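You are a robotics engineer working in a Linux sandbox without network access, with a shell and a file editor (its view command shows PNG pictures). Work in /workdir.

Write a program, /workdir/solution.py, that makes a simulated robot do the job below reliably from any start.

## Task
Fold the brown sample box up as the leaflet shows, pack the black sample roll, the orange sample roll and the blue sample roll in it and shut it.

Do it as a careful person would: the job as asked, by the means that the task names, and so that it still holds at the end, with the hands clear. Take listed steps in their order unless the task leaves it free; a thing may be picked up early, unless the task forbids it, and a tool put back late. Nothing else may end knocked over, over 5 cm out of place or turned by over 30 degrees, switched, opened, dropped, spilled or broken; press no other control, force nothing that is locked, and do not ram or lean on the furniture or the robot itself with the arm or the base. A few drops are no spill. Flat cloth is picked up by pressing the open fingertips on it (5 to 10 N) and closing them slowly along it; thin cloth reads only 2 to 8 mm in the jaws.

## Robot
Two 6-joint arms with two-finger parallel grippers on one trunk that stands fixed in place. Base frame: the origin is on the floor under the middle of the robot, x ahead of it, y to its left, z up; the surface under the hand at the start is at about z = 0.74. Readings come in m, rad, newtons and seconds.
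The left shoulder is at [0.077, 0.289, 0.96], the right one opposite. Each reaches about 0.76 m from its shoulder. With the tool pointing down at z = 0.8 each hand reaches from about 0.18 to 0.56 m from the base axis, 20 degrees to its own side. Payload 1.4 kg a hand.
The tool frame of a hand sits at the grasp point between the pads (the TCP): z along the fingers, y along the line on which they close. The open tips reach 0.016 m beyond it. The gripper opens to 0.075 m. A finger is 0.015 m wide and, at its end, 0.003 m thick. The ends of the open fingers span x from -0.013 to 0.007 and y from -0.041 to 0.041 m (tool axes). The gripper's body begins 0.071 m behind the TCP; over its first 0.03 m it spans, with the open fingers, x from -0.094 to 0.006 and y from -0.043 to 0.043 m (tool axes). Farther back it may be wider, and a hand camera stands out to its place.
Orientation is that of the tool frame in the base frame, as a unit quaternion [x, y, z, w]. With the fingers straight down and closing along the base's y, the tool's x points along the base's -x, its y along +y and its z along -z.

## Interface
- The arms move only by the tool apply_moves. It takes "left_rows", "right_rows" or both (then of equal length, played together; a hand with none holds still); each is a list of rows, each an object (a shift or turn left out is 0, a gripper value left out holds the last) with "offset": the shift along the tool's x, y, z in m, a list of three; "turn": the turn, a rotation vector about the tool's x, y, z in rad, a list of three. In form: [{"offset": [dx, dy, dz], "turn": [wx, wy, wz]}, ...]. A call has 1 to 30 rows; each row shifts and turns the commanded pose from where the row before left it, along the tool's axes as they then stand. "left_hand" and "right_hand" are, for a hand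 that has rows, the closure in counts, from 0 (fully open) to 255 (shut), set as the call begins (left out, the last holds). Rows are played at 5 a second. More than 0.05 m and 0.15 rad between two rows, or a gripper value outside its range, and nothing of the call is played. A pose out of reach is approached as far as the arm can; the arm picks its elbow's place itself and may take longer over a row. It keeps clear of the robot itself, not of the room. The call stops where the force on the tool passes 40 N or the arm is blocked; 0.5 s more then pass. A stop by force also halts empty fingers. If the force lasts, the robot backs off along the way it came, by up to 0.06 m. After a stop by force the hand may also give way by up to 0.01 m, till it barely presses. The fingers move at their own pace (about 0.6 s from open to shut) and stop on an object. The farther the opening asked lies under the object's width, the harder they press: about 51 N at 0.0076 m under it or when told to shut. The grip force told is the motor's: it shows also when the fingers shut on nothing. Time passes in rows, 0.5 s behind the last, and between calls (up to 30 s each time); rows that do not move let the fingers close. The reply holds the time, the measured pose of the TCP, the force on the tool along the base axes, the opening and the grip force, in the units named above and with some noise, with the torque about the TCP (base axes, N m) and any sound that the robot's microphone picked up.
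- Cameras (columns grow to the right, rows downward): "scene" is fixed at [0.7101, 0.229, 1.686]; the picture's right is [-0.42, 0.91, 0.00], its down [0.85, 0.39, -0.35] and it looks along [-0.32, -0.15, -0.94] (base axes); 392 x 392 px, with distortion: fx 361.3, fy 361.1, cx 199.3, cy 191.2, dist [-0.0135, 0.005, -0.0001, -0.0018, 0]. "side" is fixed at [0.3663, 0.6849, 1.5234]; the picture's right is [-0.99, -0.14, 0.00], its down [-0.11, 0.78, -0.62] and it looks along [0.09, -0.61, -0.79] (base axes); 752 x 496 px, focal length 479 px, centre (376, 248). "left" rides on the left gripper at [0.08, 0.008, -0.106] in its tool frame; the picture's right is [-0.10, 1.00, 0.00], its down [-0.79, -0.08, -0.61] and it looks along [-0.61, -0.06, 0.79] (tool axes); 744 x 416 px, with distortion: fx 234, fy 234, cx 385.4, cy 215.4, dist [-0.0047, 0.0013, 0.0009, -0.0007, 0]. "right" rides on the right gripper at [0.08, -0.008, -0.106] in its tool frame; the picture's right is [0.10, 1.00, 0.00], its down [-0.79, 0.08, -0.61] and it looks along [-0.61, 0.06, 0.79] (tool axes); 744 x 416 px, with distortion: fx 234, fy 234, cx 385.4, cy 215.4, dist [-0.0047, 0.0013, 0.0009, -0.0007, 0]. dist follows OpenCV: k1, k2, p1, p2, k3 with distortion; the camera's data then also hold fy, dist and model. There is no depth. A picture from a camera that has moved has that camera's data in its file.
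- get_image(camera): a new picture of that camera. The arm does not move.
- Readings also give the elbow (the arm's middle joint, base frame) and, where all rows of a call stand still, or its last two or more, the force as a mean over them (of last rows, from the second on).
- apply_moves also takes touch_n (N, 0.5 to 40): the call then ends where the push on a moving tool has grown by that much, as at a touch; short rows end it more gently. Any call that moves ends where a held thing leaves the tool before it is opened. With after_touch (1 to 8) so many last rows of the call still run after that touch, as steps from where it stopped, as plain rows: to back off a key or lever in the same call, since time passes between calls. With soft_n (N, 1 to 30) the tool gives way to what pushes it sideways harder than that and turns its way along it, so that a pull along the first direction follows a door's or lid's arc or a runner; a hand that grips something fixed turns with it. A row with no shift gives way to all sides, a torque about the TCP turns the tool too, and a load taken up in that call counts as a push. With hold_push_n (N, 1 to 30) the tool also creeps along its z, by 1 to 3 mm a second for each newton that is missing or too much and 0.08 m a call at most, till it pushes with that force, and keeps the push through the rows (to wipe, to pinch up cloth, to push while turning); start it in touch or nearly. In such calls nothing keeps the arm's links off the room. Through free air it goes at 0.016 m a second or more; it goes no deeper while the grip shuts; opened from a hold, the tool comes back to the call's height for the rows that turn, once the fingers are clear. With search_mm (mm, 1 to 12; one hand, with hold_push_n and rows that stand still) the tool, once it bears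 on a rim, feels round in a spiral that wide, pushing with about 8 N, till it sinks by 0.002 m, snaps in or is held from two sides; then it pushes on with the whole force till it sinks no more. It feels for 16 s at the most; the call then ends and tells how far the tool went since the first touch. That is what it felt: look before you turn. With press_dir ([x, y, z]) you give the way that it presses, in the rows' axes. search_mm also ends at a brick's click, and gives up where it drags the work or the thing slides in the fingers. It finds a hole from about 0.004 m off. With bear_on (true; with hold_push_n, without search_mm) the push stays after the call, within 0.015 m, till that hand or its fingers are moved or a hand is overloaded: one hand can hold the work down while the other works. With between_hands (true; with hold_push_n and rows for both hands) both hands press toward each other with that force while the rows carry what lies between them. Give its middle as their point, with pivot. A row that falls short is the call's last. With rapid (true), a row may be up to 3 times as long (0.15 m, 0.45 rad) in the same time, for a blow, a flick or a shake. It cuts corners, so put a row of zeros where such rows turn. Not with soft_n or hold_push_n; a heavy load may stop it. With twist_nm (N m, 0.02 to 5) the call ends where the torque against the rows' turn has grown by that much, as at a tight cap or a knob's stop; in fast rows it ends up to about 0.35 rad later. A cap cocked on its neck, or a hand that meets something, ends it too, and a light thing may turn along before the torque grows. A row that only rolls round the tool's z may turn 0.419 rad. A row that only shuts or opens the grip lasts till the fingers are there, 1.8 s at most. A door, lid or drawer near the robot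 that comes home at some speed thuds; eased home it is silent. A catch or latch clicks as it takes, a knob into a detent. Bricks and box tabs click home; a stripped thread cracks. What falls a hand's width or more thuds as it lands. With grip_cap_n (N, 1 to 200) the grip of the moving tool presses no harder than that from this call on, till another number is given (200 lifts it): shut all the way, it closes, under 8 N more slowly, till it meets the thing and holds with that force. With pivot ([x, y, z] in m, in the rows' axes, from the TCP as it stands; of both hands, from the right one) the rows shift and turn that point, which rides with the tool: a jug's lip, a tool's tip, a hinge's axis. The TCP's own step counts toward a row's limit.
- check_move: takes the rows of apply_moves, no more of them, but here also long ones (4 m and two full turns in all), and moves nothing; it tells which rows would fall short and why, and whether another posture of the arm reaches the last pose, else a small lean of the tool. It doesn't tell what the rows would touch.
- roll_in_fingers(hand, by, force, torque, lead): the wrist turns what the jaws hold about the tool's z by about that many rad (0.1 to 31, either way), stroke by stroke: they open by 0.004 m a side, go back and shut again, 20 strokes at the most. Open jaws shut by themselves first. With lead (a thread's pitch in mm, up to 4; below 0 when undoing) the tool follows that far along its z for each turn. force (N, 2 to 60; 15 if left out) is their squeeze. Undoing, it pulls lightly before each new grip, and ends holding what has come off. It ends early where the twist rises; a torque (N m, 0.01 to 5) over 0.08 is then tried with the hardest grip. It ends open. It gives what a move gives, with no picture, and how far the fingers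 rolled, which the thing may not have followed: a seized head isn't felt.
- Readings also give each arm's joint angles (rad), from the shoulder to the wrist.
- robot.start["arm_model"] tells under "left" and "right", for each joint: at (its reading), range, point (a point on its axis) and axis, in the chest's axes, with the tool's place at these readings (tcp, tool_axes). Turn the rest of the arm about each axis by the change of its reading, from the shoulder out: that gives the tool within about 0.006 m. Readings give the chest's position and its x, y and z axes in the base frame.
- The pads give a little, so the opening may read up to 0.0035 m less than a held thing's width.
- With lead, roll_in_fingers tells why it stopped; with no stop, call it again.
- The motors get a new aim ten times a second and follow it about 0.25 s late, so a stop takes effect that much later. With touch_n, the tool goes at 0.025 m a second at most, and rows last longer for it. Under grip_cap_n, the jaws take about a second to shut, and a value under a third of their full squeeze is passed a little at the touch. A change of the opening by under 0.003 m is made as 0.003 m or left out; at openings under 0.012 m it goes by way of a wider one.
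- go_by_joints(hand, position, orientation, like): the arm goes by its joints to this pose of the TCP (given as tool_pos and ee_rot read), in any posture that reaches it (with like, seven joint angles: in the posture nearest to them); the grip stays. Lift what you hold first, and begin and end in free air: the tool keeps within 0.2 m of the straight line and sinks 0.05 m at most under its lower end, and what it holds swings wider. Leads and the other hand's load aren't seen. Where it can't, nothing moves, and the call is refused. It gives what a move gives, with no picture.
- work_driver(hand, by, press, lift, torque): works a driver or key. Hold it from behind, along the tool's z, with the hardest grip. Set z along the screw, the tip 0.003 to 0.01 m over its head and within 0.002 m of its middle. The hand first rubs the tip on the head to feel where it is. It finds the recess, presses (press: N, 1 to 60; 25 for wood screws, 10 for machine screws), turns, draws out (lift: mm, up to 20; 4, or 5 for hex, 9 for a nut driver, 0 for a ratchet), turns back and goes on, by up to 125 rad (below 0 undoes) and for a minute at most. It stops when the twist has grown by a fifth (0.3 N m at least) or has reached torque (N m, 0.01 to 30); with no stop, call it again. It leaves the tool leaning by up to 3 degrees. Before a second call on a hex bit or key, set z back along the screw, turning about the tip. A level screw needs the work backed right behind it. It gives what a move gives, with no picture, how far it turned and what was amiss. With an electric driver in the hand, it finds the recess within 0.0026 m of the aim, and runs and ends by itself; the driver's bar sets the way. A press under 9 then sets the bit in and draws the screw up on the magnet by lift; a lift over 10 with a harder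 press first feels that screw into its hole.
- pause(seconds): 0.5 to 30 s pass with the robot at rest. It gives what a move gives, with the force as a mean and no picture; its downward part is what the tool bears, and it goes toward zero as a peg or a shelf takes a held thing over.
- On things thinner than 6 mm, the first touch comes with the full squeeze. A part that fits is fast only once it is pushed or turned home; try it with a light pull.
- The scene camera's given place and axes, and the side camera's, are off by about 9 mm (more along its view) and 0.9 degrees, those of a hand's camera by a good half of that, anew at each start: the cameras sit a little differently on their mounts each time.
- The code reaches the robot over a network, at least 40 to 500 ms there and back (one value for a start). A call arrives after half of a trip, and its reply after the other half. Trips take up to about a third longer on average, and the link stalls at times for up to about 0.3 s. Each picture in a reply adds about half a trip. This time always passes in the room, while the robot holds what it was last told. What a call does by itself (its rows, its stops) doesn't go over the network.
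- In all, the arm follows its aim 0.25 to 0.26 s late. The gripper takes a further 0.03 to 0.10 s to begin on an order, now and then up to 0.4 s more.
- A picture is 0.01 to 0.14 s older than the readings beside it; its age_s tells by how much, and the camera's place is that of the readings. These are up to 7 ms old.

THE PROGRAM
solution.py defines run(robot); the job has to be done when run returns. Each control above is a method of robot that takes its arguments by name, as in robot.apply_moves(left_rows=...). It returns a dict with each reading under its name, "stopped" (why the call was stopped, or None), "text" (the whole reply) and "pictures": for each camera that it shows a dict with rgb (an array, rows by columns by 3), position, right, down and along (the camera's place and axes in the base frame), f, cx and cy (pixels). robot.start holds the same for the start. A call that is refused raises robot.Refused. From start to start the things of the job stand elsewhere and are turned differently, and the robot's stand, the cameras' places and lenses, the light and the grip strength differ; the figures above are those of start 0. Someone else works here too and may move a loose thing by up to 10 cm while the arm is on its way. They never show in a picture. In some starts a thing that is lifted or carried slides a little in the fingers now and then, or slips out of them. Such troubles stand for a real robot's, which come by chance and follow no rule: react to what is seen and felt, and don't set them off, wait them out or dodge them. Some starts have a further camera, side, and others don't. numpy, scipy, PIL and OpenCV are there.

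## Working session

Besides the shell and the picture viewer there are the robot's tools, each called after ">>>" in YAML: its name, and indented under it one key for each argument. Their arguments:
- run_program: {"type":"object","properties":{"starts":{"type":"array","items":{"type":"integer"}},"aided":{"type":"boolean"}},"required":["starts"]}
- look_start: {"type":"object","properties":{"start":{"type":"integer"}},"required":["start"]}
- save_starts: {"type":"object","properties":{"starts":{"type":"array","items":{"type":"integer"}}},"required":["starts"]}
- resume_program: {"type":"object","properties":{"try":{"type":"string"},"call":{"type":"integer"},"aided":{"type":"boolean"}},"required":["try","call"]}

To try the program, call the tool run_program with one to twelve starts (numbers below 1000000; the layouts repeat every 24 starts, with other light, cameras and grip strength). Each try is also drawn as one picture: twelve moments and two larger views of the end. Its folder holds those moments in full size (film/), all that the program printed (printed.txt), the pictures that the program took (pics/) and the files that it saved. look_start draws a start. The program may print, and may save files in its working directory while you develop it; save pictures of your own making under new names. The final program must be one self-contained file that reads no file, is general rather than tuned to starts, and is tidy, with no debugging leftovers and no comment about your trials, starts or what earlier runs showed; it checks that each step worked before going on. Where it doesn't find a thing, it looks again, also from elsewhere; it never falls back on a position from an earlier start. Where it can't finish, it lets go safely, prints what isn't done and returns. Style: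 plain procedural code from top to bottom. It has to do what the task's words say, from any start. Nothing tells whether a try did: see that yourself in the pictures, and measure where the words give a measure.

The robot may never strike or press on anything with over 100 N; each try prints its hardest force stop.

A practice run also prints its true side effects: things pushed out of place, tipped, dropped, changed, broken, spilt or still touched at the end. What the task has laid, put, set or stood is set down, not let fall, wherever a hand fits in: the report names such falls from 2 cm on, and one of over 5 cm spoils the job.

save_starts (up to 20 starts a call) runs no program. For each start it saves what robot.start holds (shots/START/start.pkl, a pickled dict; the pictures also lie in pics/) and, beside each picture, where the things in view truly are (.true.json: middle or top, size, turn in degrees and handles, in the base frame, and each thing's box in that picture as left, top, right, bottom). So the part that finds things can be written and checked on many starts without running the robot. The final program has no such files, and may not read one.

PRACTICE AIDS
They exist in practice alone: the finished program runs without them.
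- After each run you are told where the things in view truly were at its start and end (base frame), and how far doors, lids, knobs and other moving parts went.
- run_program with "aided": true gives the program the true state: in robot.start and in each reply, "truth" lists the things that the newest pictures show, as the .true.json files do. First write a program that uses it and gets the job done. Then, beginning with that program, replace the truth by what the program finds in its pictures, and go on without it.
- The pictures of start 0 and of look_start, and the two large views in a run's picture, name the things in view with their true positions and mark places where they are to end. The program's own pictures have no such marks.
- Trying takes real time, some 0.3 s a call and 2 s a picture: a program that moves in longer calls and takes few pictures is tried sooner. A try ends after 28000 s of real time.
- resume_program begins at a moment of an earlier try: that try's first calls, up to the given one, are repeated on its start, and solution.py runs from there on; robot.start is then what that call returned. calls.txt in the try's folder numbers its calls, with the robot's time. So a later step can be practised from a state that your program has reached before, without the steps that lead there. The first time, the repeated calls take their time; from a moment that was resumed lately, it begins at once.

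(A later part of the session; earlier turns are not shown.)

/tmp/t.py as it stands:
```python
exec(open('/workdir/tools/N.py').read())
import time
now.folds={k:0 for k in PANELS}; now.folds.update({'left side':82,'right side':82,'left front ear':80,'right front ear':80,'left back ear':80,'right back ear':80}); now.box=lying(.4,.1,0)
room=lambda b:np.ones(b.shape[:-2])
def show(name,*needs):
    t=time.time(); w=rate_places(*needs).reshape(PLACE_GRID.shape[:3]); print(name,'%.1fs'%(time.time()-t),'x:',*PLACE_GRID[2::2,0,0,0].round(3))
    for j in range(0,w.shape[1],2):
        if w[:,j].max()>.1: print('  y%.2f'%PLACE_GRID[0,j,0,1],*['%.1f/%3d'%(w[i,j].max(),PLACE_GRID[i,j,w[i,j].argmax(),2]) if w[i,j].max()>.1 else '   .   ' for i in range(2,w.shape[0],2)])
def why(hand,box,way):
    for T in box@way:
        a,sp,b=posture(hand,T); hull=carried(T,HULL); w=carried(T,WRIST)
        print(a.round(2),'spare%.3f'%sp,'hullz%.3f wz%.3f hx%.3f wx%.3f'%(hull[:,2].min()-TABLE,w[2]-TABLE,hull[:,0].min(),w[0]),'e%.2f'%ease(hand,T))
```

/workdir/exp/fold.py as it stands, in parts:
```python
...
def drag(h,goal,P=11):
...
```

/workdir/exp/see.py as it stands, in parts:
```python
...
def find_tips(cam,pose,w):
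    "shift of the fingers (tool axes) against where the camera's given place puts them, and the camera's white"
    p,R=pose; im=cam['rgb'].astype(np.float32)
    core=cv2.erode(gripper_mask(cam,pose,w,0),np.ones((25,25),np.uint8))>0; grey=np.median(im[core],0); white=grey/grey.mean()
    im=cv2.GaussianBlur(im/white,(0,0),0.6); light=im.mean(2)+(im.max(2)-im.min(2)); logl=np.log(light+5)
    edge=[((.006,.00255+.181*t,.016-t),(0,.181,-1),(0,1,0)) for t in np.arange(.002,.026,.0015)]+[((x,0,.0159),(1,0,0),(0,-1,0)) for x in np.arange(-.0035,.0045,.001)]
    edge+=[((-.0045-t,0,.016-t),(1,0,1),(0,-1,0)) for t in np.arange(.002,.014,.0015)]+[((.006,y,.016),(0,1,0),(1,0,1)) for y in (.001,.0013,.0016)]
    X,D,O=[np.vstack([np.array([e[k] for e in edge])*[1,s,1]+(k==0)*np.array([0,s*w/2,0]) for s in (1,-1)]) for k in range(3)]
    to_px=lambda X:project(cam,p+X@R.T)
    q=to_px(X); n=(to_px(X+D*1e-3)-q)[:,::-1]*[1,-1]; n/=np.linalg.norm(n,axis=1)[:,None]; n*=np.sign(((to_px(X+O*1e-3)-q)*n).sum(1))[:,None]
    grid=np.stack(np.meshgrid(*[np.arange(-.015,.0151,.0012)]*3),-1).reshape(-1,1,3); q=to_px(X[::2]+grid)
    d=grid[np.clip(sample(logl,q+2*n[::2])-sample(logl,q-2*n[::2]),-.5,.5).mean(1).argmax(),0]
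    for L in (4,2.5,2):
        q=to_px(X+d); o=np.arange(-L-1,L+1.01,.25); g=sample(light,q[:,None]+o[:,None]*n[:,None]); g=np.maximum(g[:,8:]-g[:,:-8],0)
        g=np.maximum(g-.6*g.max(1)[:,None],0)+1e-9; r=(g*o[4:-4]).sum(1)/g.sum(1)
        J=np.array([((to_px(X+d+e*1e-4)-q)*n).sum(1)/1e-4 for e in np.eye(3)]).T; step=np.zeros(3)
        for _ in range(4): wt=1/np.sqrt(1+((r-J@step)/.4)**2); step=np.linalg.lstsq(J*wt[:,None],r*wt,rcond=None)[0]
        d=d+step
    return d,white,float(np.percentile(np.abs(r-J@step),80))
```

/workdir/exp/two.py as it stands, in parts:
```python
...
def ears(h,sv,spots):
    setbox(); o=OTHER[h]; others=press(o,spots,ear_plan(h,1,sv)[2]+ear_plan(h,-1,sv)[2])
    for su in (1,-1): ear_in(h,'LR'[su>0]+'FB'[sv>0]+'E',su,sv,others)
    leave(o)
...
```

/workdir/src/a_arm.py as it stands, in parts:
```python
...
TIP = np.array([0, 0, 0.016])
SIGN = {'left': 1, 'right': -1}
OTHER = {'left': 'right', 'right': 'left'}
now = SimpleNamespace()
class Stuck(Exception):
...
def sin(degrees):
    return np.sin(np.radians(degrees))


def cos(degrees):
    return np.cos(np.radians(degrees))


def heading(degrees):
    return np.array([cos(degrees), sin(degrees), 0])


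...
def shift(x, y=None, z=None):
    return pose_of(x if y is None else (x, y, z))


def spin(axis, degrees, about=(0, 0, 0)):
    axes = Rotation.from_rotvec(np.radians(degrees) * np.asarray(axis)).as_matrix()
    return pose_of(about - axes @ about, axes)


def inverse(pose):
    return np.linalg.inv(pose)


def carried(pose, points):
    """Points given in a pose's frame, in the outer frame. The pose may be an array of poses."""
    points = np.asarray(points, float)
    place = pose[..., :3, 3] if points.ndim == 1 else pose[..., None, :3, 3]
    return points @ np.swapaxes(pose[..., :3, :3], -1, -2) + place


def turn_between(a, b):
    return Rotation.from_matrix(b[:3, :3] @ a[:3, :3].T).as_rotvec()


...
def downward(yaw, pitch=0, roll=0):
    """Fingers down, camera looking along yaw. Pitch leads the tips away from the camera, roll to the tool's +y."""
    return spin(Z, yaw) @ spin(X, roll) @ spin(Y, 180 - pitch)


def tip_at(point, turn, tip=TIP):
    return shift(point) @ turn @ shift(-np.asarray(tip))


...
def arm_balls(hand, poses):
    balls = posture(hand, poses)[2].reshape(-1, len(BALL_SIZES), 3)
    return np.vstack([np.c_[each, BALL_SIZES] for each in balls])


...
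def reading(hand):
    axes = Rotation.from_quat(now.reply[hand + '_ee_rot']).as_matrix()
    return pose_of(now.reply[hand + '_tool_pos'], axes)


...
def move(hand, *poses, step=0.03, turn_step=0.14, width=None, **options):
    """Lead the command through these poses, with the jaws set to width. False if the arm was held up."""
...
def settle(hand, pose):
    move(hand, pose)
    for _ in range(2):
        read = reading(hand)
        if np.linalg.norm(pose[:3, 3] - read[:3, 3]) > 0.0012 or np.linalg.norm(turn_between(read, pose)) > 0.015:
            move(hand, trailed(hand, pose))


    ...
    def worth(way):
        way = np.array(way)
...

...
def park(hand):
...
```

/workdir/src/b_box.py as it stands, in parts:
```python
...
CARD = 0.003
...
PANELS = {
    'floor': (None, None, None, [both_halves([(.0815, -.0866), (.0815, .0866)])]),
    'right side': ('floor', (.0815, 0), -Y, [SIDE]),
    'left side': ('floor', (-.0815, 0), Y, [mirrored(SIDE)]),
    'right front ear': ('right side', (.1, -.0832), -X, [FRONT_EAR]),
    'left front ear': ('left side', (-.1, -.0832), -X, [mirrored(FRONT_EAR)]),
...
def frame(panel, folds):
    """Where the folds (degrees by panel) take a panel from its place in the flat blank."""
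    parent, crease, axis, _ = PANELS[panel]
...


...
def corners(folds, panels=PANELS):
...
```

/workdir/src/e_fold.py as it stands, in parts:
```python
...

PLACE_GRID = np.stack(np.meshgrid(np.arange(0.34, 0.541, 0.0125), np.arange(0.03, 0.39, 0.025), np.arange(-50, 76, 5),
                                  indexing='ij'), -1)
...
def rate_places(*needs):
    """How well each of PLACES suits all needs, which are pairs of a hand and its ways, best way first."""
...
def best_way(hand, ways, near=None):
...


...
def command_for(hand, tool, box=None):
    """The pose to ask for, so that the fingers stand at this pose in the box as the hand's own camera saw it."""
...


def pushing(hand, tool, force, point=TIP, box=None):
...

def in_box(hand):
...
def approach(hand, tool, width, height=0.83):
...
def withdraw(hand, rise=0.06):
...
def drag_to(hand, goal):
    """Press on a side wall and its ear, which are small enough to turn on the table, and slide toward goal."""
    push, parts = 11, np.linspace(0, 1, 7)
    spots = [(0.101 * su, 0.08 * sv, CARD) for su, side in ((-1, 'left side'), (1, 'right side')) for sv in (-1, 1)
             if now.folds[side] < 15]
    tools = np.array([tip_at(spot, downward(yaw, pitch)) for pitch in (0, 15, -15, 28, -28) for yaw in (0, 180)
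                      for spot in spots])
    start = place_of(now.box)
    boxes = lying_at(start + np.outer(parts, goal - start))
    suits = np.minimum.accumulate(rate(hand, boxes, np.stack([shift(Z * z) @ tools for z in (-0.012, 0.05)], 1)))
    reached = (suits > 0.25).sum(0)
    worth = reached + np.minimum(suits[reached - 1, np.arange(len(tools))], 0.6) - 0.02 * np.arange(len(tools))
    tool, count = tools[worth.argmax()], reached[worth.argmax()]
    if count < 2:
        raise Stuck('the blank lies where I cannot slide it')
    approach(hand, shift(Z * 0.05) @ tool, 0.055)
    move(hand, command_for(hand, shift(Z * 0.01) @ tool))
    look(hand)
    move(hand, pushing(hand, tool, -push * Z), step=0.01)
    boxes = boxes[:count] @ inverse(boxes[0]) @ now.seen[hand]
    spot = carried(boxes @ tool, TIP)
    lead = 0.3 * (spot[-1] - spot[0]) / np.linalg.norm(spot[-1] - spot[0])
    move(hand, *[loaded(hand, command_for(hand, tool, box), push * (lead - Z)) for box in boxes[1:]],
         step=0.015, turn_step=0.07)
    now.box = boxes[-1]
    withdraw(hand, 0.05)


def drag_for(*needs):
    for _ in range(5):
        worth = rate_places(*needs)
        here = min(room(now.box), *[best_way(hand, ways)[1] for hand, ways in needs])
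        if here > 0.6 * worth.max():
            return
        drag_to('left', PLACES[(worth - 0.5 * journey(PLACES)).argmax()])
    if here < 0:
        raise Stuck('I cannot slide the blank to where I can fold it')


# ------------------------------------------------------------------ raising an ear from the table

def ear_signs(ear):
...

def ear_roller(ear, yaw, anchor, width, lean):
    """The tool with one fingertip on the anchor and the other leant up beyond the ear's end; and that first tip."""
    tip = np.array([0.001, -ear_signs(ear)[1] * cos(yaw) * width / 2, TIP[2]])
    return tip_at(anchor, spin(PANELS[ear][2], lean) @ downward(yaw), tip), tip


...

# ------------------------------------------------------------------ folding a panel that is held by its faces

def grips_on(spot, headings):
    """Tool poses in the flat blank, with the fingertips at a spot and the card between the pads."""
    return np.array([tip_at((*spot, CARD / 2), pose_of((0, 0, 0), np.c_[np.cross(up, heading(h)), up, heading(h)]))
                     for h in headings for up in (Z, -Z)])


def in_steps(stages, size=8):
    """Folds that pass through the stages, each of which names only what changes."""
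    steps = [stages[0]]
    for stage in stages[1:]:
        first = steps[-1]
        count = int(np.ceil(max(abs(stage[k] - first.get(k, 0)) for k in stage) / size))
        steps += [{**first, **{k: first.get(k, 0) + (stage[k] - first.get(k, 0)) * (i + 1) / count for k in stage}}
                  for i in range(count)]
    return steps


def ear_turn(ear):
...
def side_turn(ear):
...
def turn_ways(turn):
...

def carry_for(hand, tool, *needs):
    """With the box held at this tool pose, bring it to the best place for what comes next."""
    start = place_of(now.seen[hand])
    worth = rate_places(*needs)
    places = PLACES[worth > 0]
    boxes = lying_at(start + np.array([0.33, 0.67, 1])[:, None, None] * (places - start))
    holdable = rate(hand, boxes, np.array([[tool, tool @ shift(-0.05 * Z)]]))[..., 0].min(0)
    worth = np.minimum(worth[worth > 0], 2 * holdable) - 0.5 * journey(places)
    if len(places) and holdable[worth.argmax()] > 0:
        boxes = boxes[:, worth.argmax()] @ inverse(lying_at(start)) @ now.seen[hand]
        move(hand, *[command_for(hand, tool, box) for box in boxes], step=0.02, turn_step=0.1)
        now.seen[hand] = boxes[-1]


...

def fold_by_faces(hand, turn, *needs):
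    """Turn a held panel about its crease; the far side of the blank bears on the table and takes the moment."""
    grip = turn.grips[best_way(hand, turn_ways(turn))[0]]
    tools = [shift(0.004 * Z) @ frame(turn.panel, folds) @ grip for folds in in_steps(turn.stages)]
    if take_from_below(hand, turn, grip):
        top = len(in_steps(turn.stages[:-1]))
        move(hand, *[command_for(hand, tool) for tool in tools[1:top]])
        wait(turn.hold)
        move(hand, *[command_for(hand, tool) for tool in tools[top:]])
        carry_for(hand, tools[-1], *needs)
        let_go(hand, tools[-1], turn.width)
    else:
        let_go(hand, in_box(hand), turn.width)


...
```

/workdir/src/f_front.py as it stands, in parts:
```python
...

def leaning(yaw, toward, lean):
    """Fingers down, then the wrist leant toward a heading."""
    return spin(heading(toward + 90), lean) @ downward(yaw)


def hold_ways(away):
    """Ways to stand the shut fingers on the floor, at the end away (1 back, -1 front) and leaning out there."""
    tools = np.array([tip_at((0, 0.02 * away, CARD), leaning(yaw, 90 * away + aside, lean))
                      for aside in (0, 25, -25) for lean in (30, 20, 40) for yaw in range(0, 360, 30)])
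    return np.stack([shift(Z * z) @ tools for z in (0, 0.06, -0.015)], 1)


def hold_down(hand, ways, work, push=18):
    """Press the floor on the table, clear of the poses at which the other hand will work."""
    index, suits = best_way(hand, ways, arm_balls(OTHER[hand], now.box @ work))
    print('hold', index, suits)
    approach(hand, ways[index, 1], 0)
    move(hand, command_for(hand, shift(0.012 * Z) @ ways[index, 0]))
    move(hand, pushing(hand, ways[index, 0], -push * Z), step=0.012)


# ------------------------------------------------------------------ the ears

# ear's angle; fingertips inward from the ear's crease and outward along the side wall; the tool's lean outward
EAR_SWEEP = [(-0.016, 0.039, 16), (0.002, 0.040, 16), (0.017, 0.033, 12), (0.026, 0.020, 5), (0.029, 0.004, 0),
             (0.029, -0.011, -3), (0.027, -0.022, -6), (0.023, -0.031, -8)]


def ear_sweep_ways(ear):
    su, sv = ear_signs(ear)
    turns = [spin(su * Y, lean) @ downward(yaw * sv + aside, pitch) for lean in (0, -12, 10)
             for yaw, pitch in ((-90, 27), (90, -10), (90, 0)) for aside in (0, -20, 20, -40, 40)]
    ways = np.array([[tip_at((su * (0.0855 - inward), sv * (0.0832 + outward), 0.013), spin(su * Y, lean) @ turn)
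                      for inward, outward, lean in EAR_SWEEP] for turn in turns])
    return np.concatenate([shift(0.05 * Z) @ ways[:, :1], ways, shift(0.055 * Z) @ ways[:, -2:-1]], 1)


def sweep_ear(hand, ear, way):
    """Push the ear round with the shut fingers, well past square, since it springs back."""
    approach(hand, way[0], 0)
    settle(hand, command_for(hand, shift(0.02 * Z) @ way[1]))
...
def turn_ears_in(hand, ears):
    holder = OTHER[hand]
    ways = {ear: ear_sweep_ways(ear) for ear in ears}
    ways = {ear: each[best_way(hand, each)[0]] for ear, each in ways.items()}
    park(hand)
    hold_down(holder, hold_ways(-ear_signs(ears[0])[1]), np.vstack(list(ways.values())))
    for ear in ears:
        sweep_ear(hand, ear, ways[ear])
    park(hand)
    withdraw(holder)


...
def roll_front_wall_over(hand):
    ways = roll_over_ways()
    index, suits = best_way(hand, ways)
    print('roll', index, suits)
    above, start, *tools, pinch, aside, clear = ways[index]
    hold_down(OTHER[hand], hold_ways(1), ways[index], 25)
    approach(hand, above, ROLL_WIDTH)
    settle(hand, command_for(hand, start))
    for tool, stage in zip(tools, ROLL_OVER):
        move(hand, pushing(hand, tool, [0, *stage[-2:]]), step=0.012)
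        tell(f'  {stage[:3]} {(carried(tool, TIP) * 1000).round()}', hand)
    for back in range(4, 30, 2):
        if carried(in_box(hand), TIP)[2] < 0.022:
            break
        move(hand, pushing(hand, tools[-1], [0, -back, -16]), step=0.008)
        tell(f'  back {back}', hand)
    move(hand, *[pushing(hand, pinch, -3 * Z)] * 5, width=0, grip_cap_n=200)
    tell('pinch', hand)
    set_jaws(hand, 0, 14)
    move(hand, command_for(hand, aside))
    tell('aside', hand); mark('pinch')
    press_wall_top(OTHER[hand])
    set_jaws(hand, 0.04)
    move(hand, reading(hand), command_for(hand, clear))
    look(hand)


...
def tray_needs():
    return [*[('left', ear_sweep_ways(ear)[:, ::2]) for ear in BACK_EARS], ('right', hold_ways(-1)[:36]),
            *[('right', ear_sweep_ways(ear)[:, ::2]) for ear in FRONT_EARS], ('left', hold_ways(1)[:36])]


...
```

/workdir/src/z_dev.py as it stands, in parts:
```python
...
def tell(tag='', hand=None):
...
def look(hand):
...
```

```bash
cd /workdir
cp -r src /tmp/src_ctx5
python3 - <<'E'
import re
s=open('/workdir/src/e_fold.py').read()
a=s.index("def ear_roller"); b=s.index("# ------------------------------------------------------------------ folding a panel that is held")
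new='''def leaning(yaw, toward, lean):
    """Fingers down, then the wrist leant toward a heading."""
    return spin(heading(toward + 90), lean) @ downward(yaw)


def hold_ways(u, v, away):
    """Ways to stand the shut fingers on a spot of the card, leaning out to the back (away 1) or the front (-1)."""
    tools = np.array([tip_at((u, v, CARD), leaning(yaw, 90 * away + aside, lean))
                      for aside in (0, 30, -30) for lean in (30, 18, 40) for yaw in range(0, 360, 45)])
    return np.stack([shift(Z * z) @ tools for z in (0, 0.06, -0.015)], 1)


def hold_down(hand, ways, work, force):
    """Press the card on the table, clear of the poses at which the other hand will work."""
    index, suits = best_way(hand, ways, arm_balls(OTHER[hand], now.box @ work))
    print('hold', index, suits)
    approach(hand, ways[index, 1], 0)
    settle(hand, command_for(hand, shift(0.012 * Z) @ ways[index, 0]))
    move(hand, pushing(hand, ways[index, 0], force * Z), pushing(hand, ways[index, 0], force), step=0.012)


WIDE = 0.07
# the ear's angle; the push toward its crease; the push on the table
EAR_LIFT = [(0, 0, 4), (0, 7, 3), (0, 7, 0), (12, 7, -1), (25, 6, -1), (40, 5, -1), (55, 4, -1), (75, 2, 0), (100, 0, 0)]


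def ear_lift_ways(ear):
    """The outer finger of the open jaws follows the ear's cut end; its pad faces the crease."""
    su, sv = ear_signs(ear)
    end = (0.099 * su, np.abs(corners({}, [ear])[:, 1]).max() * sv, 0.0005)
    spots = [end + np.array([0.003 * su, 0.008 * sv, z]) for z in (0.05, 0.008)]
    spots += [carried(frame(ear, {ear: angle}), end) for angle, _, _ in EAR_LIFT]
    return np.array([[tip_at(spot, spin(PANELS[ear][2], -lean) @ downward(yaw, pitch), TIP - Y * sv * cos(yaw) * WIDE / 2)
                      for spot in spots] for pitch in (0, 12, -12, 24) for lean in (12, 20) for yaw in (0, 180)])


def ear_lifter(ear):
    return 'left' if ear_signs(ear)[1] > 0 else 'right'


def ear_lift_needs(ear):
    su, sv = ear_signs(ear)
    hand = ear_lifter(ear)
    return [(hand, ear_lift_ways(ear)[:, ::2]), (OTHER[hand], hold_ways(0.06 * su, -0.065 * sv, -sv))]


def lift_ear(ear):
    """One hand holds the blank; a finger of the other pushes on the ear's cut end and takes it up by friction."""
    hand, inward = ear_lifter(ear), -ear_signs(ear)[1] * Y
    ways = ear_lift_ways(ear)
    index, suits = best_way(hand, ways)
    print('lift', index, suits)
    above, near, *tools = ways[index]
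    hold_down(OTHER[hand], ear_lift_needs(ear)[1][1], ways[index], -20 * Z - 4 * inward)
    approach(hand, above, WIDE, 0.8)
    for _ in range(5):
        settle(hand, command_for(hand, near))
        look(hand)
        for tool, (angle, push, down) in zip(tools, EAR_LIFT):
            move(hand, pushing(hand, tool, push * carried(spin(PANELS[ear][2], angle), inward) - down * Z), step=0.01)
            tell(f'  {angle}', hand)
        move(hand, *[command_for(hand, tool) for tool in (shift(0.015 * Z) @ tools[-2], above)])
        look(hand)
        if now.folds[ear] > 30:
            break
    withdraw(OTHER[hand])
    park('right')


'''
s=s[:a]+new+s[b:]
s=s.replace('''    now.box = boxes[-1]
    withdraw(hand, 0.05)''','''    for _ in range(4):
        goal, read = command_for(hand, tool, boxes[-1]), reading(hand)
        short, turn = (carried(goal, TIP) - carried(read, TIP)) * [1, 1, 0], np.degrees(turn_between(read, goal)[2])
        if np.linalg.norm(short) < 0.005 and abs(turn) < 2:
            break
        move(hand, shift(short) @ spin(Z, turn, carried(now.command[hand], TIP)) @ now.command[hand], step=0.015)
    now.box = boxes[-1]
    withdraw(hand, 0.05)''').replace("if here > 0.6 * worth.max():","if here > min(0.6 * worth.max(), 0.25):")
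open('/workdir/src/e_fold.py','w').write(s)
s=open('/workdir/src/f_front.py').read()
a=s.index("def leaning"); b=s.index("# ------------------------------------------------------------------ the ears")
s=s[:a]+s[b:]
s=s.replace("hold_ways(-ear_signs(ears[0])[1]), np.vstack(list(ways.values())))","floor_holds(-ear_signs(ears[0])[1]), np.vstack(list(ways.values())), -18 * Z)").replace("hold_ways(1), ways[index], 25)","floor_holds(1), ways[index], -25 * Z)").replace("hold_ways(1)[:36]","floor_holds(1)").replace("hold_ways(-1)[:36]","floor_holds(-1)")
s=s.replace("# ------------------------------------------------------------------ the ears","def floor_holds(away):\n    return hold_ways(0, 0.02 * away, away)\n\n\n# ------------------------------------------------------------------ the ears")
open('/workdir/src/f_front.py','w').write(s)
E
cp /tmp/t.py tools/t.py
cat > /tmp/a.py <<'E'
exec(open('/workdir/tools/t.py').read())
now.folds={k:0 for k in PANELS}
for ear in ('right back ear','left front ear','right front ear','left back ear'):
    show(ear+' lift',*ear_lift_needs(ear))
    for h in ('left',):
        show(ear+' turn '+h,(h,turn_ways(ear_turn(ear))))
E
python3 /tmp/a.py
```

```text
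right back ear lift 2.9s x: 0.365 0.39 0.415 0.44 0.465 0.49 0.515 0.54
  y0.03 0.6/-35 0.6/-25 0.6/-20 0.6/-15 0.6/ -5 0.6/  0 0.5/  5 0.3/  5
  y0.08 0.6/-40 0.6/-30 0.6/-20 0.6/-15 0.6/-10 0.6/  0 0.5/  5 0.3/  5
  y0.13 0.6/-40 0.6/-30 0.6/-25 0.6/-15 0.6/ -5 0.6/  0 0.5/  5 0.3/  5
  y0.18 0.6/-40 0.6/-30 0.6/-20 0.6/-15 0.6/ -5 0.6/  0 0.3/  0    .   
  y0.23 0.6/-40 0.6/-30 0.6/-20 0.6/-10 0.5/ -5 0.2/ -5    .       .   
  y0.28 0.6/-35 0.6/-25 0.5/-15 0.3/-10    .       .       .       .   
  y0.33 0.6/-25 0.5/-20 0.3/-15    .       .       .       .       .   
  y0.38 0.2/-25    .       .       .       .       .       .       .   
right back ear turn left 0.8s x: 0.365 0.39 0.415 0.44 0.465 0.49 0.515 0.54
  y0.03 0.6/ 20 0.6/ 25 0.6/ 30 0.6/ 35 0.6/ 40 0.6/ 45 0.6/ 50 0.6/ 55
  y0.08 0.6/ 25 0.6/ 30 0.6/ 35 0.6/ 35 0.6/ 40 0.6/ 45 0.6/ 50 0.6/ 55
  y0.13 0.6/ 30 0.6/ 30 0.6/ 35 0.6/ 40 0.6/ 45 0.6/ 50 0.6/ 55 0.6/ 60
  y0.18 0.6/ 35 0.6/ 35 0.6/ 40 0.6/ 45 0.6/ 50 0.6/ 50 0.6/ 55 0.6/ 60
  y0.23 0.5/ 40 0.6/ 45 0.6/ 45 0.6/ 50 0.6/ 55 0.6/ 55 0.6/ 60 0.6/ 65
  y0.28 0.4/ 40 0.6/ 50 0.6/ 55 0.6/ 60 0.6/ 60 0.6/ 65 0.6/ 65 0.6/ 70
  y0.33 0.2/ 45 0.4/ 55 0.6/ 60 0.6/ 65 0.6/ 70 0.6/ 70 0.6/ 75 0.6/ 75
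  y0.38    .    0.1/ 60 0.4/ 65 0.6/ 75 0.6/ 75 0.6/ 75 0.4/ 75 0.2/ 75
left front ear lift 1.6s x: 0.365 0.39 0.415 0.44 0.465 0.49 0.515 0.54
  y0.03 0.6/ 20 0.6/ 10 0.6/  0 0.6/ -5 0.6/-15 0.6/-25 0.6/-35 0.6/-30
  y0.08 0.6/ 20 0.6/ 10 0.6/  0 0.6/ -5 0.6/-15 0.6/-25 0.6/-45 0.6/-35
  y0.13 0.6/ 20 0.6/ 10 0.6/  0 0.6/ -5 0.6/-15 0.6/-25 0.6/-45 0.6/-35
  y0.18 0.6/ 20 0.6/ 10 0.6/  0 0.6/ -5 0.6/-15 0.6/-30 0.6/-45 0.6/-35
  y0.23 0.6/ 20 0.6/ 10 0.6/  5 0.6/ -5 0.6/-10 0.6/-25 0.6/-25 0.6/-20
  y0.28 0.6/ 30 0.6/ 20 0.6/ 10 0.6/  0 0.6/  0 0.6/ -5 0.6/  5 0.4/  0
  y0.33 0.6/ 35 0.6/ 30 0.6/ 25 0.6/ 10 0.4/ 10 0.2/  5    .       .   
  y0.38 0.3/ 30 0.3/ 25 0.2/ 15    .       .       .       .       .   
left front ear turn left 0.7s x: 0.365 0.39 0.415 0.44 0.465 0.49 0.515 0.54
  y0.08    .       .       .       .       .       .    0.1/-50 0.3/-50
  y0.13    .       .       .       .       .       .    0.3/-50 0.6/-50
  y0.18    .       .       .       .       .       .    0.3/-50 0.6/-50
  y0.23    .    0.1/ 30 0.1/ 30    .       .       .    0.3/-50 0.6/-50
  y0.28 0.4/ 40 0.5/ 35 0.4/ 30 0.3/ 20 0.1/ 10 0.1/  5 0.4/-50 0.6/-50
  y0.33 0.6/ 45 0.6/ 40 0.5/ 30 0.4/ 25 0.4/ 15 0.4/  5 0.4/ -5 0.6/-50
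  y0.38 0.6/ 45 0.6/ 40 0.6/ 35 0.5/ 25 0.5/ 15 0.4/  5 0.5/  0 0.6/-50
right front ear lift 1.3s x: 0.365 0.39 0.415 0.44 0.465 0.49 0.515 0.54
  y0.03 0.6/-40 0.6/-40 0.6/-35 0.6/-30 0.6/-25 0.6/-15 0.6/-10 0.3/-10
  y0.08 0.6/-40 0.6/-50 0.6/-50 0.6/-30 0.6/-25 0.6/-20 0.6/-15 0.3/-15
  y0.13 0.6/-40 0.6/-50 0.6/-50 0.6/-30 0.6/-20 0.6/-20 0.5/-20 0.2/-20
  y0.18 0.6/-40 0.6/-50 0.6/-50 0.6/-40 0.6/-20 0.5/-20 0.2/-20    .   
  y0.23 0.6/-40 0.6/-50 0.6/-50 0.6/-40 0.6/-30 0.3/-25    .       .   
  y0.28 0.6/-40 0.6/-50 0.6/-50 0.5/-45 0.2/-35    .       .       .   
  y0.33 0.6/-40 0.6/-50 0.5/-50 0.3/-50    .       .       .       .   
  y0.38 0.3/-45 0.2/-50    .       .       .       .       .       .   
right front ear turn left 0.8s x: 0.365 0.39 0.415 0.44 0.465 0.49 0.515 0.54
  y0.28 0.3/-45 0.4/-50 0.2/-50    .       .       .       .       .   
  y0.33 0.5/-40 0.6/-50 0.6/-50 0.4/-50 0.2/-50    .       .       .   
  y0.38 0.6/-35 0.6/-50 0.6/-50 0.6/-50 0.6/-50 0.4/-50 0.1/-50    .   
left back ear lift 2.3s x: 0.365 0.39 0.415 0.44 0.465 0.49 0.515 0.54
  y0.03 0.6/-20 0.6/-50 0.6/-50 0.6/-50 0.6/-50 0.6/-45 0.6/-40 0.6/-35
  y0.08 0.6/-20 0.6/-50 0.6/-50 0.6/-50 0.6/-50 0.6/-45 0.6/-40 0.6/-35
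  y0.13 0.6/-20 0.6/-50 0.6/-50 0.6/-50 0.6/-50 0.6/-40 0.6/-35 0.6/-30
  y0.18 0.6/-20 0.6/-50 0.6/-50 0.6/-50 0.6/-45 0.6/-40 0.6/-35 0.6/-30
  y0.23 0.6/-20 0.6/-30 0.6/-40 0.6/-50 0.6/-40 0.6/-35 0.6/-30 0.6/-25
  y0.28 0.5/-20 0.6/-15 0.6/-25 0.6/-40 0.6/-35 0.6/-25 0.6/-20 0.4/-20
  y0.33 0.3/-10 0.6/ -5 0.6/-10 0.6/-10 0.4/-15 0.2/-10    .       .   
  y0.38    .    0.4/ -5 0.3/ -5    .       .       .       .       .   
left back ear turn left 0.7s x: 0.365 0.39 0.415 0.44 0.465 0.49 0.515 0.54
  y0.03 0.6/-45 0.5/-40 0.5/-30 0.5/-25 0.5/-15 0.5/ 75 0.6/ 70 0.6/ 15
  y0.08 0.6/-50 0.6/-40 0.5/-30 0.5/-25 0.5/-15 0.5/-10 0.6/ 70 0.6/ 10
  y0.13 0.6/-50 0.6/-40 0.6/-35 0.6/-25 0.5/-15 0.5/-10 0.6/ 70 0.6/ 15
  y0.18 0.6/-50 0.6/-45 0.6/-35 0.5/-25 0.5/-15 0.5/-10 0.6/ 60 0.6/ 45
  y0.23 0.6/-50 0.6/-45 0.6/-35 0.5/-25 0.5/-15 0.5/ 75 0.6/ 60 0.6/ 45
  y0.28 0.5/-45 0.6/-40 0.5/-30 0.4/-25 0.3/-15 0.6/ 70 0.6/ 60 0.6/ 45
  y0.33 0.3/-40 0.4/-35 0.4/-30 0.3/-20 0.2/ 75 0.6/ 75 0.6/ 60 0.6/ 45
  y0.38    .       .    0.1/-25    .    0.2/ 75 0.6/ 75 0.6/ 60 0.6/ 50
```

```bash
cd /workdir; cat >> tools/t.py <<'E'
def span(name,*needs,lim=.25):
    w=rate_places(*needs).reshape(PLACE_GRID.shape[:3]); print(name,'n=%d'%(w>lim).sum(),'  x:',*PLACE_GRID[2::2,0,0,0].round(3))
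    Yw=PLACE_GRID[0,0,:,2]
    def cell(r):
        i=np.flatnonzero(r>lim)
        if not len(i): return '   .    '
        g=max(np.split(i,np.flatnonzero(np.diff(i)>1)+1),key=len); return '%3d:%-3d '%(Yw[g[0]],Yw[g[-1]])
    for j in range(0,w.shape[1],2):
        if w[2::2,j].max()>lim: print('  y%.2f'%PLACE_GRID[0,j,0,1],''.join(cell(w[i,j]) for i in range(2,w.shape[0],2)))
E
cat > /tmp/a.py <<'E'
exec(open('/workdir/tools/t.py').read())
now.folds={k:0 for k in PANELS}
for ear in ('right back ear','left back ear','left front ear','right front ear'):
    for h in ('left','right'):
        span(ear+' lift+turn '+h,*ear_lift_needs(ear),(h,turn_ways(ear_turn(ear))))
        span(ear+' side turn '+h,(h,turn_ways(side_turn(ear))))
E
python3 /tmp/a.py
```

```text
right back ear lift+turn left n=249   x: 0.365 0.39 0.415 0.44 0.465 0.49 0.515 0.54
  y0.03  15:50   20:50   25:45   30:40     .       .       .       .    
  y0.08  20:50   25:45   25:40     .       .       .       .       .    
  y0.13  20:45   25:40   30:30     .       .       .       .       .    
  y0.18  25:35   30:30     .       .       .       .       .       .    
right back ear side turn left n=790   x: 0.365 0.39 0.415 0.44 0.465 0.49 0.515 0.54
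  y0.03  30:45   35:65   35:75   40:75   45:75   50:75   55:75   60:75  
  y0.08  30:45   35:65   40:75   45:75   50:75   55:75   60:75   65:75  
  y0.13  40:45   40:65   40:75   45:75   50:75   55:75   60:75   65:75  
  y0.18  40:45   45:65   45:75   50:75   55:75   60:75   65:75   70:75  
  y0.23    .     55:65   55:75   55:75   60:75   65:75   70:75   70:75  
  y0.28    .     60:60   65:75   65:75   65:75   70:75   75:75   75:75  
  y0.33    .       .     70:75   70:75   75:75   75:75     .       .    
right back ear lift+turn right n=0   x: 0.365 0.39 0.415 0.44 0.465 0.49 0.515 0.54
right back ear side turn right n=0   x: 0.365 0.39 0.415 0.44 0.465 0.49 0.515 0.54
left back ear lift+turn left n=677   x: 0.365 0.39 0.415 0.44 0.465 0.49 0.515 0.54
  y0.03 -50:-40 -45:-35 -35:-25 -25:-20 -20:-10 -10:0    -5:25    5:40  
  y0.08 -50:-35 -50:-30 -40:-25 -30:-20 -20:-10 -15:0    -5:25    5:35  
  y0.13 -50:-35 -50:-30 -45:-25 -30:-20 -20:-10 -15:0    -5:25    0:35  
  y0.18 -50:-35 -50:-30 -45:-25 -35:-20 -20:-10 -15:0    -5:15    5:25  
  y0.23 -50:-35 -50:-30 -45:-25 -30:-20 -20:-10 -10:0     0:15    5:20  
  y0.28    .    -40:-35 -40:-25 -25:-20 -15:-15  -5:-5    5:5    10:10  
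  y0.33    .       .    -30:-30 -20:-20    .       .       .       .    
left back ear side turn left n=330   x: 0.365 0.39 0.415 0.44 0.465 0.49 0.515 0.54
  y0.03    .       .       .       .       .       .     45:60   50:60  
  y0.08    .       .       .       .       .     60:75   50:70   50:70  
  y0.13    .       .       .       .     65:75   60:75   50:75   55:75  
  y0.18    .       .       .     75:75   65:75   60:75   55:75   55:75  
  y0.23    .       .       .     75:75   65:75   65:75   60:75   60:75  
  y0.28    .       .       .     75:75   70:75   65:75   65:75   65:75  
  y0.33    .       .       .     75:75   75:75   75:75   70:75   75:75  
  y0.38    .       .       .       .       .     75:75     .       .    
left back ear lift+turn right n=0   x: 0.365 0.39 0.415 0.44 0.465 0.49 0.515 0.54
left back ear side turn right n=0   x: 0.365 0.39 0.415 0.44 0.465 0.49 0.515 0.54
left front ear lift+turn left n=99   x: 0.365 0.39 0.415 0.44 0.465 0.49 0.515 0.54
  y0.13    .       .       .       .       .       .    -50:-50 -45:-40 
  y0.18    .       .       .       .       .       .    -50:-50 -40:-30 
  y0.23    .       .       .       .       .       .       .    -30:-25 
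  y0.28  35:40   35:35   30:35   20:20     .       .       .       .    
  y0.33  35:45   35:40   25:35   20:25   15:15     .       .       .    
left front ear side turn left n=478   x: 0.365 0.39 0.415 0.44 0.465 0.49 0.515 0.54
  y0.08    .     50:55   45:50     .       .       .       .       .    
  y0.13  55:70   50:65   45:65   55:60     .       .       .       .    
  y0.18  55:75   50:75   45:75   55:70   65:65     .       .       .    
  y0.23  55:75   50:75   50:75   55:75   65:75     .       .       .    
  y0.28  55:75   55:75   55:75   60:75   70:75     .       .       .    
  y0.33  65:75   60:75   65:75   70:75     .       .       .       .    
  y0.38  65:75   70:75   75:75     .       .       .       .       .    
left front ear lift+turn right n=110   x: 0.365 0.39 0.415 0.44 0.465 0.49 0.515 0.54
  y0.03  40:45   35:35   30:30   20:20   15:15    0:5   -25:-5  -40:-10 
  y0.08    .       .       .       .       .       .    -25:-10 -45:-20 
  y0.13    .       .       .       .       .       .       .    -45:-25 
left front ear side turn right n=0   x: 0.365 0.39 0.415 0.44 0.465 0.49 0.515 0.54
right front ear lift+turn left n=44   x: 0.365 0.39 0.415 0.44 0.465 0.49 0.515 0.54
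  y0.28 -45:-45 -50:-50    .       .       .       .       .       .    
  y0.33 -50:-40 -50:-40 -50:-45 -50:-50    .       .       .       .    
  y0.38 -45:-45    .       .       .       .       .       .       .    
right front ear side turn left n=395   x: 0.365 0.39 0.415 0.44 0.465 0.49 0.515 0.54
  y0.03  50:65   60:60     .       .       .       .       .       .    
  y0.08  50:75   55:70   65:65     .       .       .       .       .    
  y0.13  50:75   55:75   65:75   70:75     .       .       .       .    
  y0.18  50:75   60:75   65:75   75:75     .       .       .       .    
  y0.23  55:75   65:75   70:75     .       .       .       .       .    
  y0.28  60:75   70:75   75:75     .       .       .       .       .    
  y0.33  70:75     .       .       .       .       .       .       .    
  y0.38 -45:-45 -50:-50    .       .       .       .       .       .    
right front ear lift+turn right n=468   x: 0.365 0.39 0.415 0.44 0.465 0.49 0.515 0.54
  y0.03 -50:-15 -50:-20 -50:-25 -40:-30 -35:-35    .       .       .    
  y0.08 -50:-20 -50:-25 -50:-30 -45:-35    .       .       .       .    
  y0.13 -50:-20 -50:-25 -50:-30 -50:-35 -40:-40    .       .       .    
  y0.18 -50:-25 -50:-30 -50:-35 -50:-40    .       .       .       .    
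  y0.23 -50:-30 -50:-35 -50:-40 -50:-40 -40:-40    .       .       .    
  y0.28 -45:-35 -35:-35    .       .       .       .       .       .    
right front ear side turn right n=60   x: 0.365 0.39 0.415 0.44 0.465 0.49 0.515 0.54
  y0.03 -45:-35 -50:-40 -50:-45 -50:-50    .       .       .       .    
  y0.08 -45:-35 -50:-40 -50:-45 -50:-50    .       .       .       .    
  y0.13 -40:-40    .       .       .       .       .       .       .    
```

```bash
cd /workdir
python3 - <<'E'
s=open('/workdir/src/e_fold.py').read()
a=s.index("# ------------------------------------------------------------------ raising an ear"); 
grips=s[s.index("def grips_on"):s.index("def in_steps")]
carry=s[s.index("def carry_for"):s.index("def fold_by_faces")]
hold=s[s.index("def leaning"):s.index("WIDE = 0.07")]
new='''# ------------------------------------------------------------------ one hand holds the card down, the other pushes

'''+hold.replace('''    index, suits = best_way(hand, ways, arm_balls(OTHER[hand], now.box @ work))''','''    index, suits = best_way(hand, ways, arm_balls(OTHER[hand], now.box @ work))''')+'''def lead(hand, tools, pushes, force, most, stride=4):
    """Push along a path of tool poses against an unknown load, by feeling how far the hand lags. True at its end."""
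    tips, done = carried(tools, TIP), 0
    for _ in range(len(tools)):
        aim = min(done + stride, len(tools) - 1)
        if not move(hand, pushing(hand, tools[aim], force * pushes[aim]), step=0.015):
            return False
        tip = carried(in_box(hand), TIP)
        done = np.linalg.norm(tips[:aim + stride] - tip, axis=1).argmin()
        tell(f'  {aim} {done} f{force:.1f}', hand)
        if done >= len(tools) - 2:
            return True
        if force >= most and done <= aim - stride:
            return False
        force = np.clip(force + np.clip(200 * (tips[aim] - tip) @ pushes[aim], -2, 2), 0, most)
    return False


# ------------------------------------------------------------------ the side walls

SIDES = ('right side', 'left side')
WIDE = 0.07


def side_sign(side):
    return np.sign(PANELS[side][1][0])


def pad_at(spot, su, yaw, lean, pitch, up=0.0):
    """Open jaws across the box, leant out to one side (su); the outer pad touches the spot, so far above its tip."""
    return tip_at(spot, spin(su * Y, lean) @ downward(yaw, pitch), TIP - up * Z - Y * su * sin(yaw) * WIDE / 2)


HEAVE = np.array([0, 2, 5, 10, 16, 22, 28, 35, 42])


def heave_ways(side, hand):
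    """A pad follows the cut edge across from this side wall, while the blank turns up about the wall's crease."""
    su, v = -side_sign(side), 0.02 * SIGN[hand]
    spots = [(0.13 * su, v, z) for z in (0.05, 0.008)]
    spots += [carried(inverse(frame(side, {side: angle})), (0.1198 * su, v, 0.0005)) for angle in HEAVE]
    leans = np.r_[0, 0, HEAVE] * 0.4
    return np.array([[pad_at(spot, su, yaw * SIGN[hand], lean - less, pitch) for spot, less in zip(spots, leans)]
                     for lean in (12, 5) for yaw, pitch in ((-90, 12), (-90, 0), (-90, 24), (90, -12), (90, -24))])


def clamp_ways(side, hand):
    return hold_ways(0.094 * side_sign(side), 0.015 * SIGN[hand], SIGN[hand])


def heave_needs(side, hand):
    return [(hand, heave_ways(side, hand)[:, ::2]), (OTHER[hand], clamp_ways(side, OTHER[hand]))]


def break_crease(side, hand):
    """Clamp the side wall on the table and heave the rest of the blank up by its far edge, where friction will do."""
    inward = side_sign(side) * X
    ways = heave_ways(side, hand)
    index, suits = best_way(hand, ways)
    print('heave', index, suits)
    above, near, *tools = ways[index]
    commands = [(tools[0], -4 * Z), (tools[0], 7 * inward - 3 * Z)]
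    commands += [(tool, inverse(frame(side, {side: angle}))[:3, :3] @ (7 * inward + Z)) for tool, angle in zip(tools, HEAVE)]
    hold_down(OTHER[hand], clamp_ways(side, OTHER[hand]), ways[index], -25 * Z - 3 * inward)
    approach(hand, above, WIDE, 0.8)
    settle(hand, command_for(hand, near))
    look(hand)
    for tool, force in commands + commands[:1:-2]:
        move(hand, pushing(hand, tool, force), step=0.012)
        tell('  ', hand)
    move(hand, *[command_for(hand, tool) for tool in (near, above)])
    withdraw(OTHER[hand])


def side_sweep(side, first, last, pitch, lean):
    """The pad lifts the wall by its edge till they lie flat together; from there the fingertip presses it over."""
    su, tools, pushes = side_sign(side), [], []
    overlap = min(0.038 * sin(first) / cos(lean) - 0.001, 0.012)
    for angle in np.arange(first, last + 1, 4):
        wall, leant = frame(side, {side: angle}), np.interp(angle, (40, 110), (lean, 0))
        up = overlap * (angle < 90 - leant)
        tools.append(pad_at(carried(wall, (su * (0.1198 - overlap + up), 0.02, 0)), su, -90, leant, pitch, up))
        pushes.append(wall[:3, :3] @ (Z - su * X * np.interp(angle, (15, 60), (0.7, 0.2))))
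    return np.array(tools), np.array(pushes)


SIDE_SWEEPS = [(pitch, lean) for lean in (25, 18, 10) for pitch in (15, 25, 5)]


def side_sweep_ways(side):
    ways = [side_sweep(side, 16, 160, *each)[0][::6] for each in SIDE_SWEEPS]
    return np.array([[shift(0.015 * side_sign(side), 0, 0.05) @ way[0], *way] for way in ways])


def sweep_side(side, last):
    hand, out = 'left', side_sign(side) * X
    index, suits = best_way(hand, side_sweep_ways(side), arm_balls('right', reading('right')))
    print('sweep', index, suits)
    tools, pushes = side_sweep(side, max(now.folds[side], 8), last, *SIDE_SWEEPS[index])
    approach(hand, shift(0.015 * out + 0.05 * Z) @ tools[0], WIDE, 0.8)
    settle(hand, command_for(hand, shift(0.012 * out + 0.005 * Z) @ tools[0]))
    move(hand, pushing(hand, tools[0], -2 * (out + Z)), step=0.012)
    lead(hand, tools, pushes, 4, 16)
    look(hand); tell('  top', hand)
    back = tools[np.searchsorted(np.arange(len(tools)) * 4 + now.folds[side] * 0, 70) - 1]
    move(hand, *[command_for(hand, tool) for tool in (back, shift(0.015 * out) @ back, shift(0.015 * out + 0.04 * Z) @ back)])
    look(hand)


# ------------------------------------------------------------------ holding card by its faces

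'''+grips+carry.rstrip()+'\n'
open('/workdir/src/e_fold.py','w').write(s[:a]+new)
E
sed -i 's/np.arange(0.03, 0.39, 0.025)/np.arange(-0.045, 0.29, 0.025)/; s/np.arange(-50, 76, 5)/np.arange(-40, 56, 5)/; s/np.arange(0.34, 0.541, 0.0125)/np.arange(0.315, 0.516, 0.0125)/' src/e_fold.py
cat > /tmp/a.py <<'E'
exec(open('/workdir/tools/t.py').read())
now.folds={k:0 for k in PANELS}
for side in SIDES:
    for h in SIGN: span(f'break {side} by {h}',*heave_needs(side,h))
    span('sweep '+side,('left',side_sweep_ways(side)),('right',hold_ways(0,-.06,-1)))
E
python3 /tmp/a.py
```

```text
break right side by left n=1760   x: 0.34 0.365 0.39 0.415 0.44 0.465 0.49 0.515
  y-0.04 -40:-30 -40:-20 -40:30  -30:55  -25:45  -20:35    5:25     .    
  y0.01 -40:-30 -40:-15 -40:55  -40:50  -30:40  -20:25  -15:15  -10:-10 
  y0.06 -40:-30 -40:-10 -40:45  -40:35  -40:25  -40:15  -20:5   -10:5   
  y0.11 -40:-30 -40:15  -40:30  -40:25  -40:15  -40:15  -40:5   -10:-5  
  y0.16 -40:-30 -40:15  -40:20  -40:20  -40:10  -35:0   -30:-15 -30:-30 
  y0.21 -40:-30 -40:15  -40:10  -40:0   -40:-10 -30:-25    .       .    
  y0.26 -40:-30 -40:-5  -40:-20 -40:-20 -40:-25    .       .       .    
break right side by right n=1176   x: 0.34 0.365 0.39 0.415 0.44 0.465 0.49 0.515
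  y-0.04  30:55   10:55  -40:55  -40:50  -30:45  -20:45  -10:15   -5:10  
  y0.01  30:55   15:55  -40:55  -40:55  -40:30  -30:20  -20:15   10:10  
  y0.06  30:55   20:55  -30:40  -40:30  -40:25  -35:5   -25:-15    .    
  y0.11  30:45   20:40  -25:30  -40:10  -40:-5     .       .       .    
  y0.16  35:35   30:30  -25:-10    .       .       .       .       .    
sweep right side n=2113   x: 0.34 0.365 0.39 0.415 0.44 0.465 0.49 0.515
  y-0.04   0:55    5:55   15:55   25:55   30:55   40:55     .       .    
  y0.01 -10:55    0:55    5:55   15:55   25:55   35:50   40:40     .    
  y0.06 -25:55  -10:55    0:55   10:55   20:50   30:45   40:40     .    
  y0.11 -40:55  -20:55  -10:55    5:55   15:45   25:40   35:35     .    
  y0.16 -40:55  -40:55  -10:55    0:45   15:40   25:35     .       .    
  y0.21 -35:55  -35:50  -30:45    0:35   15:30   25:25     .       .    
  y0.26 -25:45  -25:35  -25:30    0:25   15:25     .       .       .    
break left side by left n=2773   x: 0.34 0.365 0.39 0.415 0.44 0.465 0.49 0.515
  y-0.04 -10:55    0:55    5:55   15:55   25:55   35:55   45:55   55:55  
  y0.01 -15:55  -20:55  -10:55    5:55   15:55   25:55   35:55   45:55  
  y0.06 -15:55  -25:55  -15:55  -10:55   10:55   20:55   30:55   40:55  
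  y0.11 -15:55  -25:55  -40:55  -10:55    0:55   15:55   25:55   35:55  
  y0.16 -15:55  -25:55  -40:55  -40:55   -5:55    5:55   25:55   35:50  
  y0.21 -15:55  -25:55  -40:55  -35:55   -5:55   10:55   15:50   35:45  
  y0.26  20:55  -25:55  -25:55  -30:55  -25:55   10:45   20:40     .    
break left side by right n=796   x: 0.34 0.365 0.39 0.415 0.44 0.465 0.49 0.515
  y-0.04 -40:10  -40:25  -40:15  -40:5   -40:-10 -40:-20 -40:-30 -40:-40 
  y0.01 -40:10  -40:20  -40:0   -40:-10 -40:-20 -40:-30 -40:-40    .    
  y0.06 -40:10  -40:0   -40:-10 -40:-20 -40:-25 -40:-35    .       .    
  y0.11 -40:-5  -40:-15 -40:-20 -40:-30 -40:-40    .       .       .    
  y0.16 -40:-20 -40:-25 -40:-35    .       .       .       .       .    
sweep left side n=2169   x: 0.34 0.365 0.39 0.415 0.44 0.465 0.49 0.515
  y-0.04    .    -40:-40 -40:20  -40:55  -40:55  -40:55  -20:45  -10:35  
  y0.01    .    -40:-40 -40:20  -40:55  -40:55  -40:50  -40:40  -20:35  
  y0.06    .    -40:-40 -40:20  -40:55  -40:50  -40:45  -40:40  -40:30  
  y0.11    .       .    -40:20  -40:55  -35:45  -35:40  -35:35  -35:25  
  y0.16    .       .    -30:20  -30:45  -30:40  -30:35  -30:25  -30:20  
  y0.21    .       .    -25:20  -25:35  -25:30  -20:25  -20:15  -20:15  
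  y0.26    .       .    -15:20  -15:25  -15:25  -15:20  -15:10  -15:-10 
```

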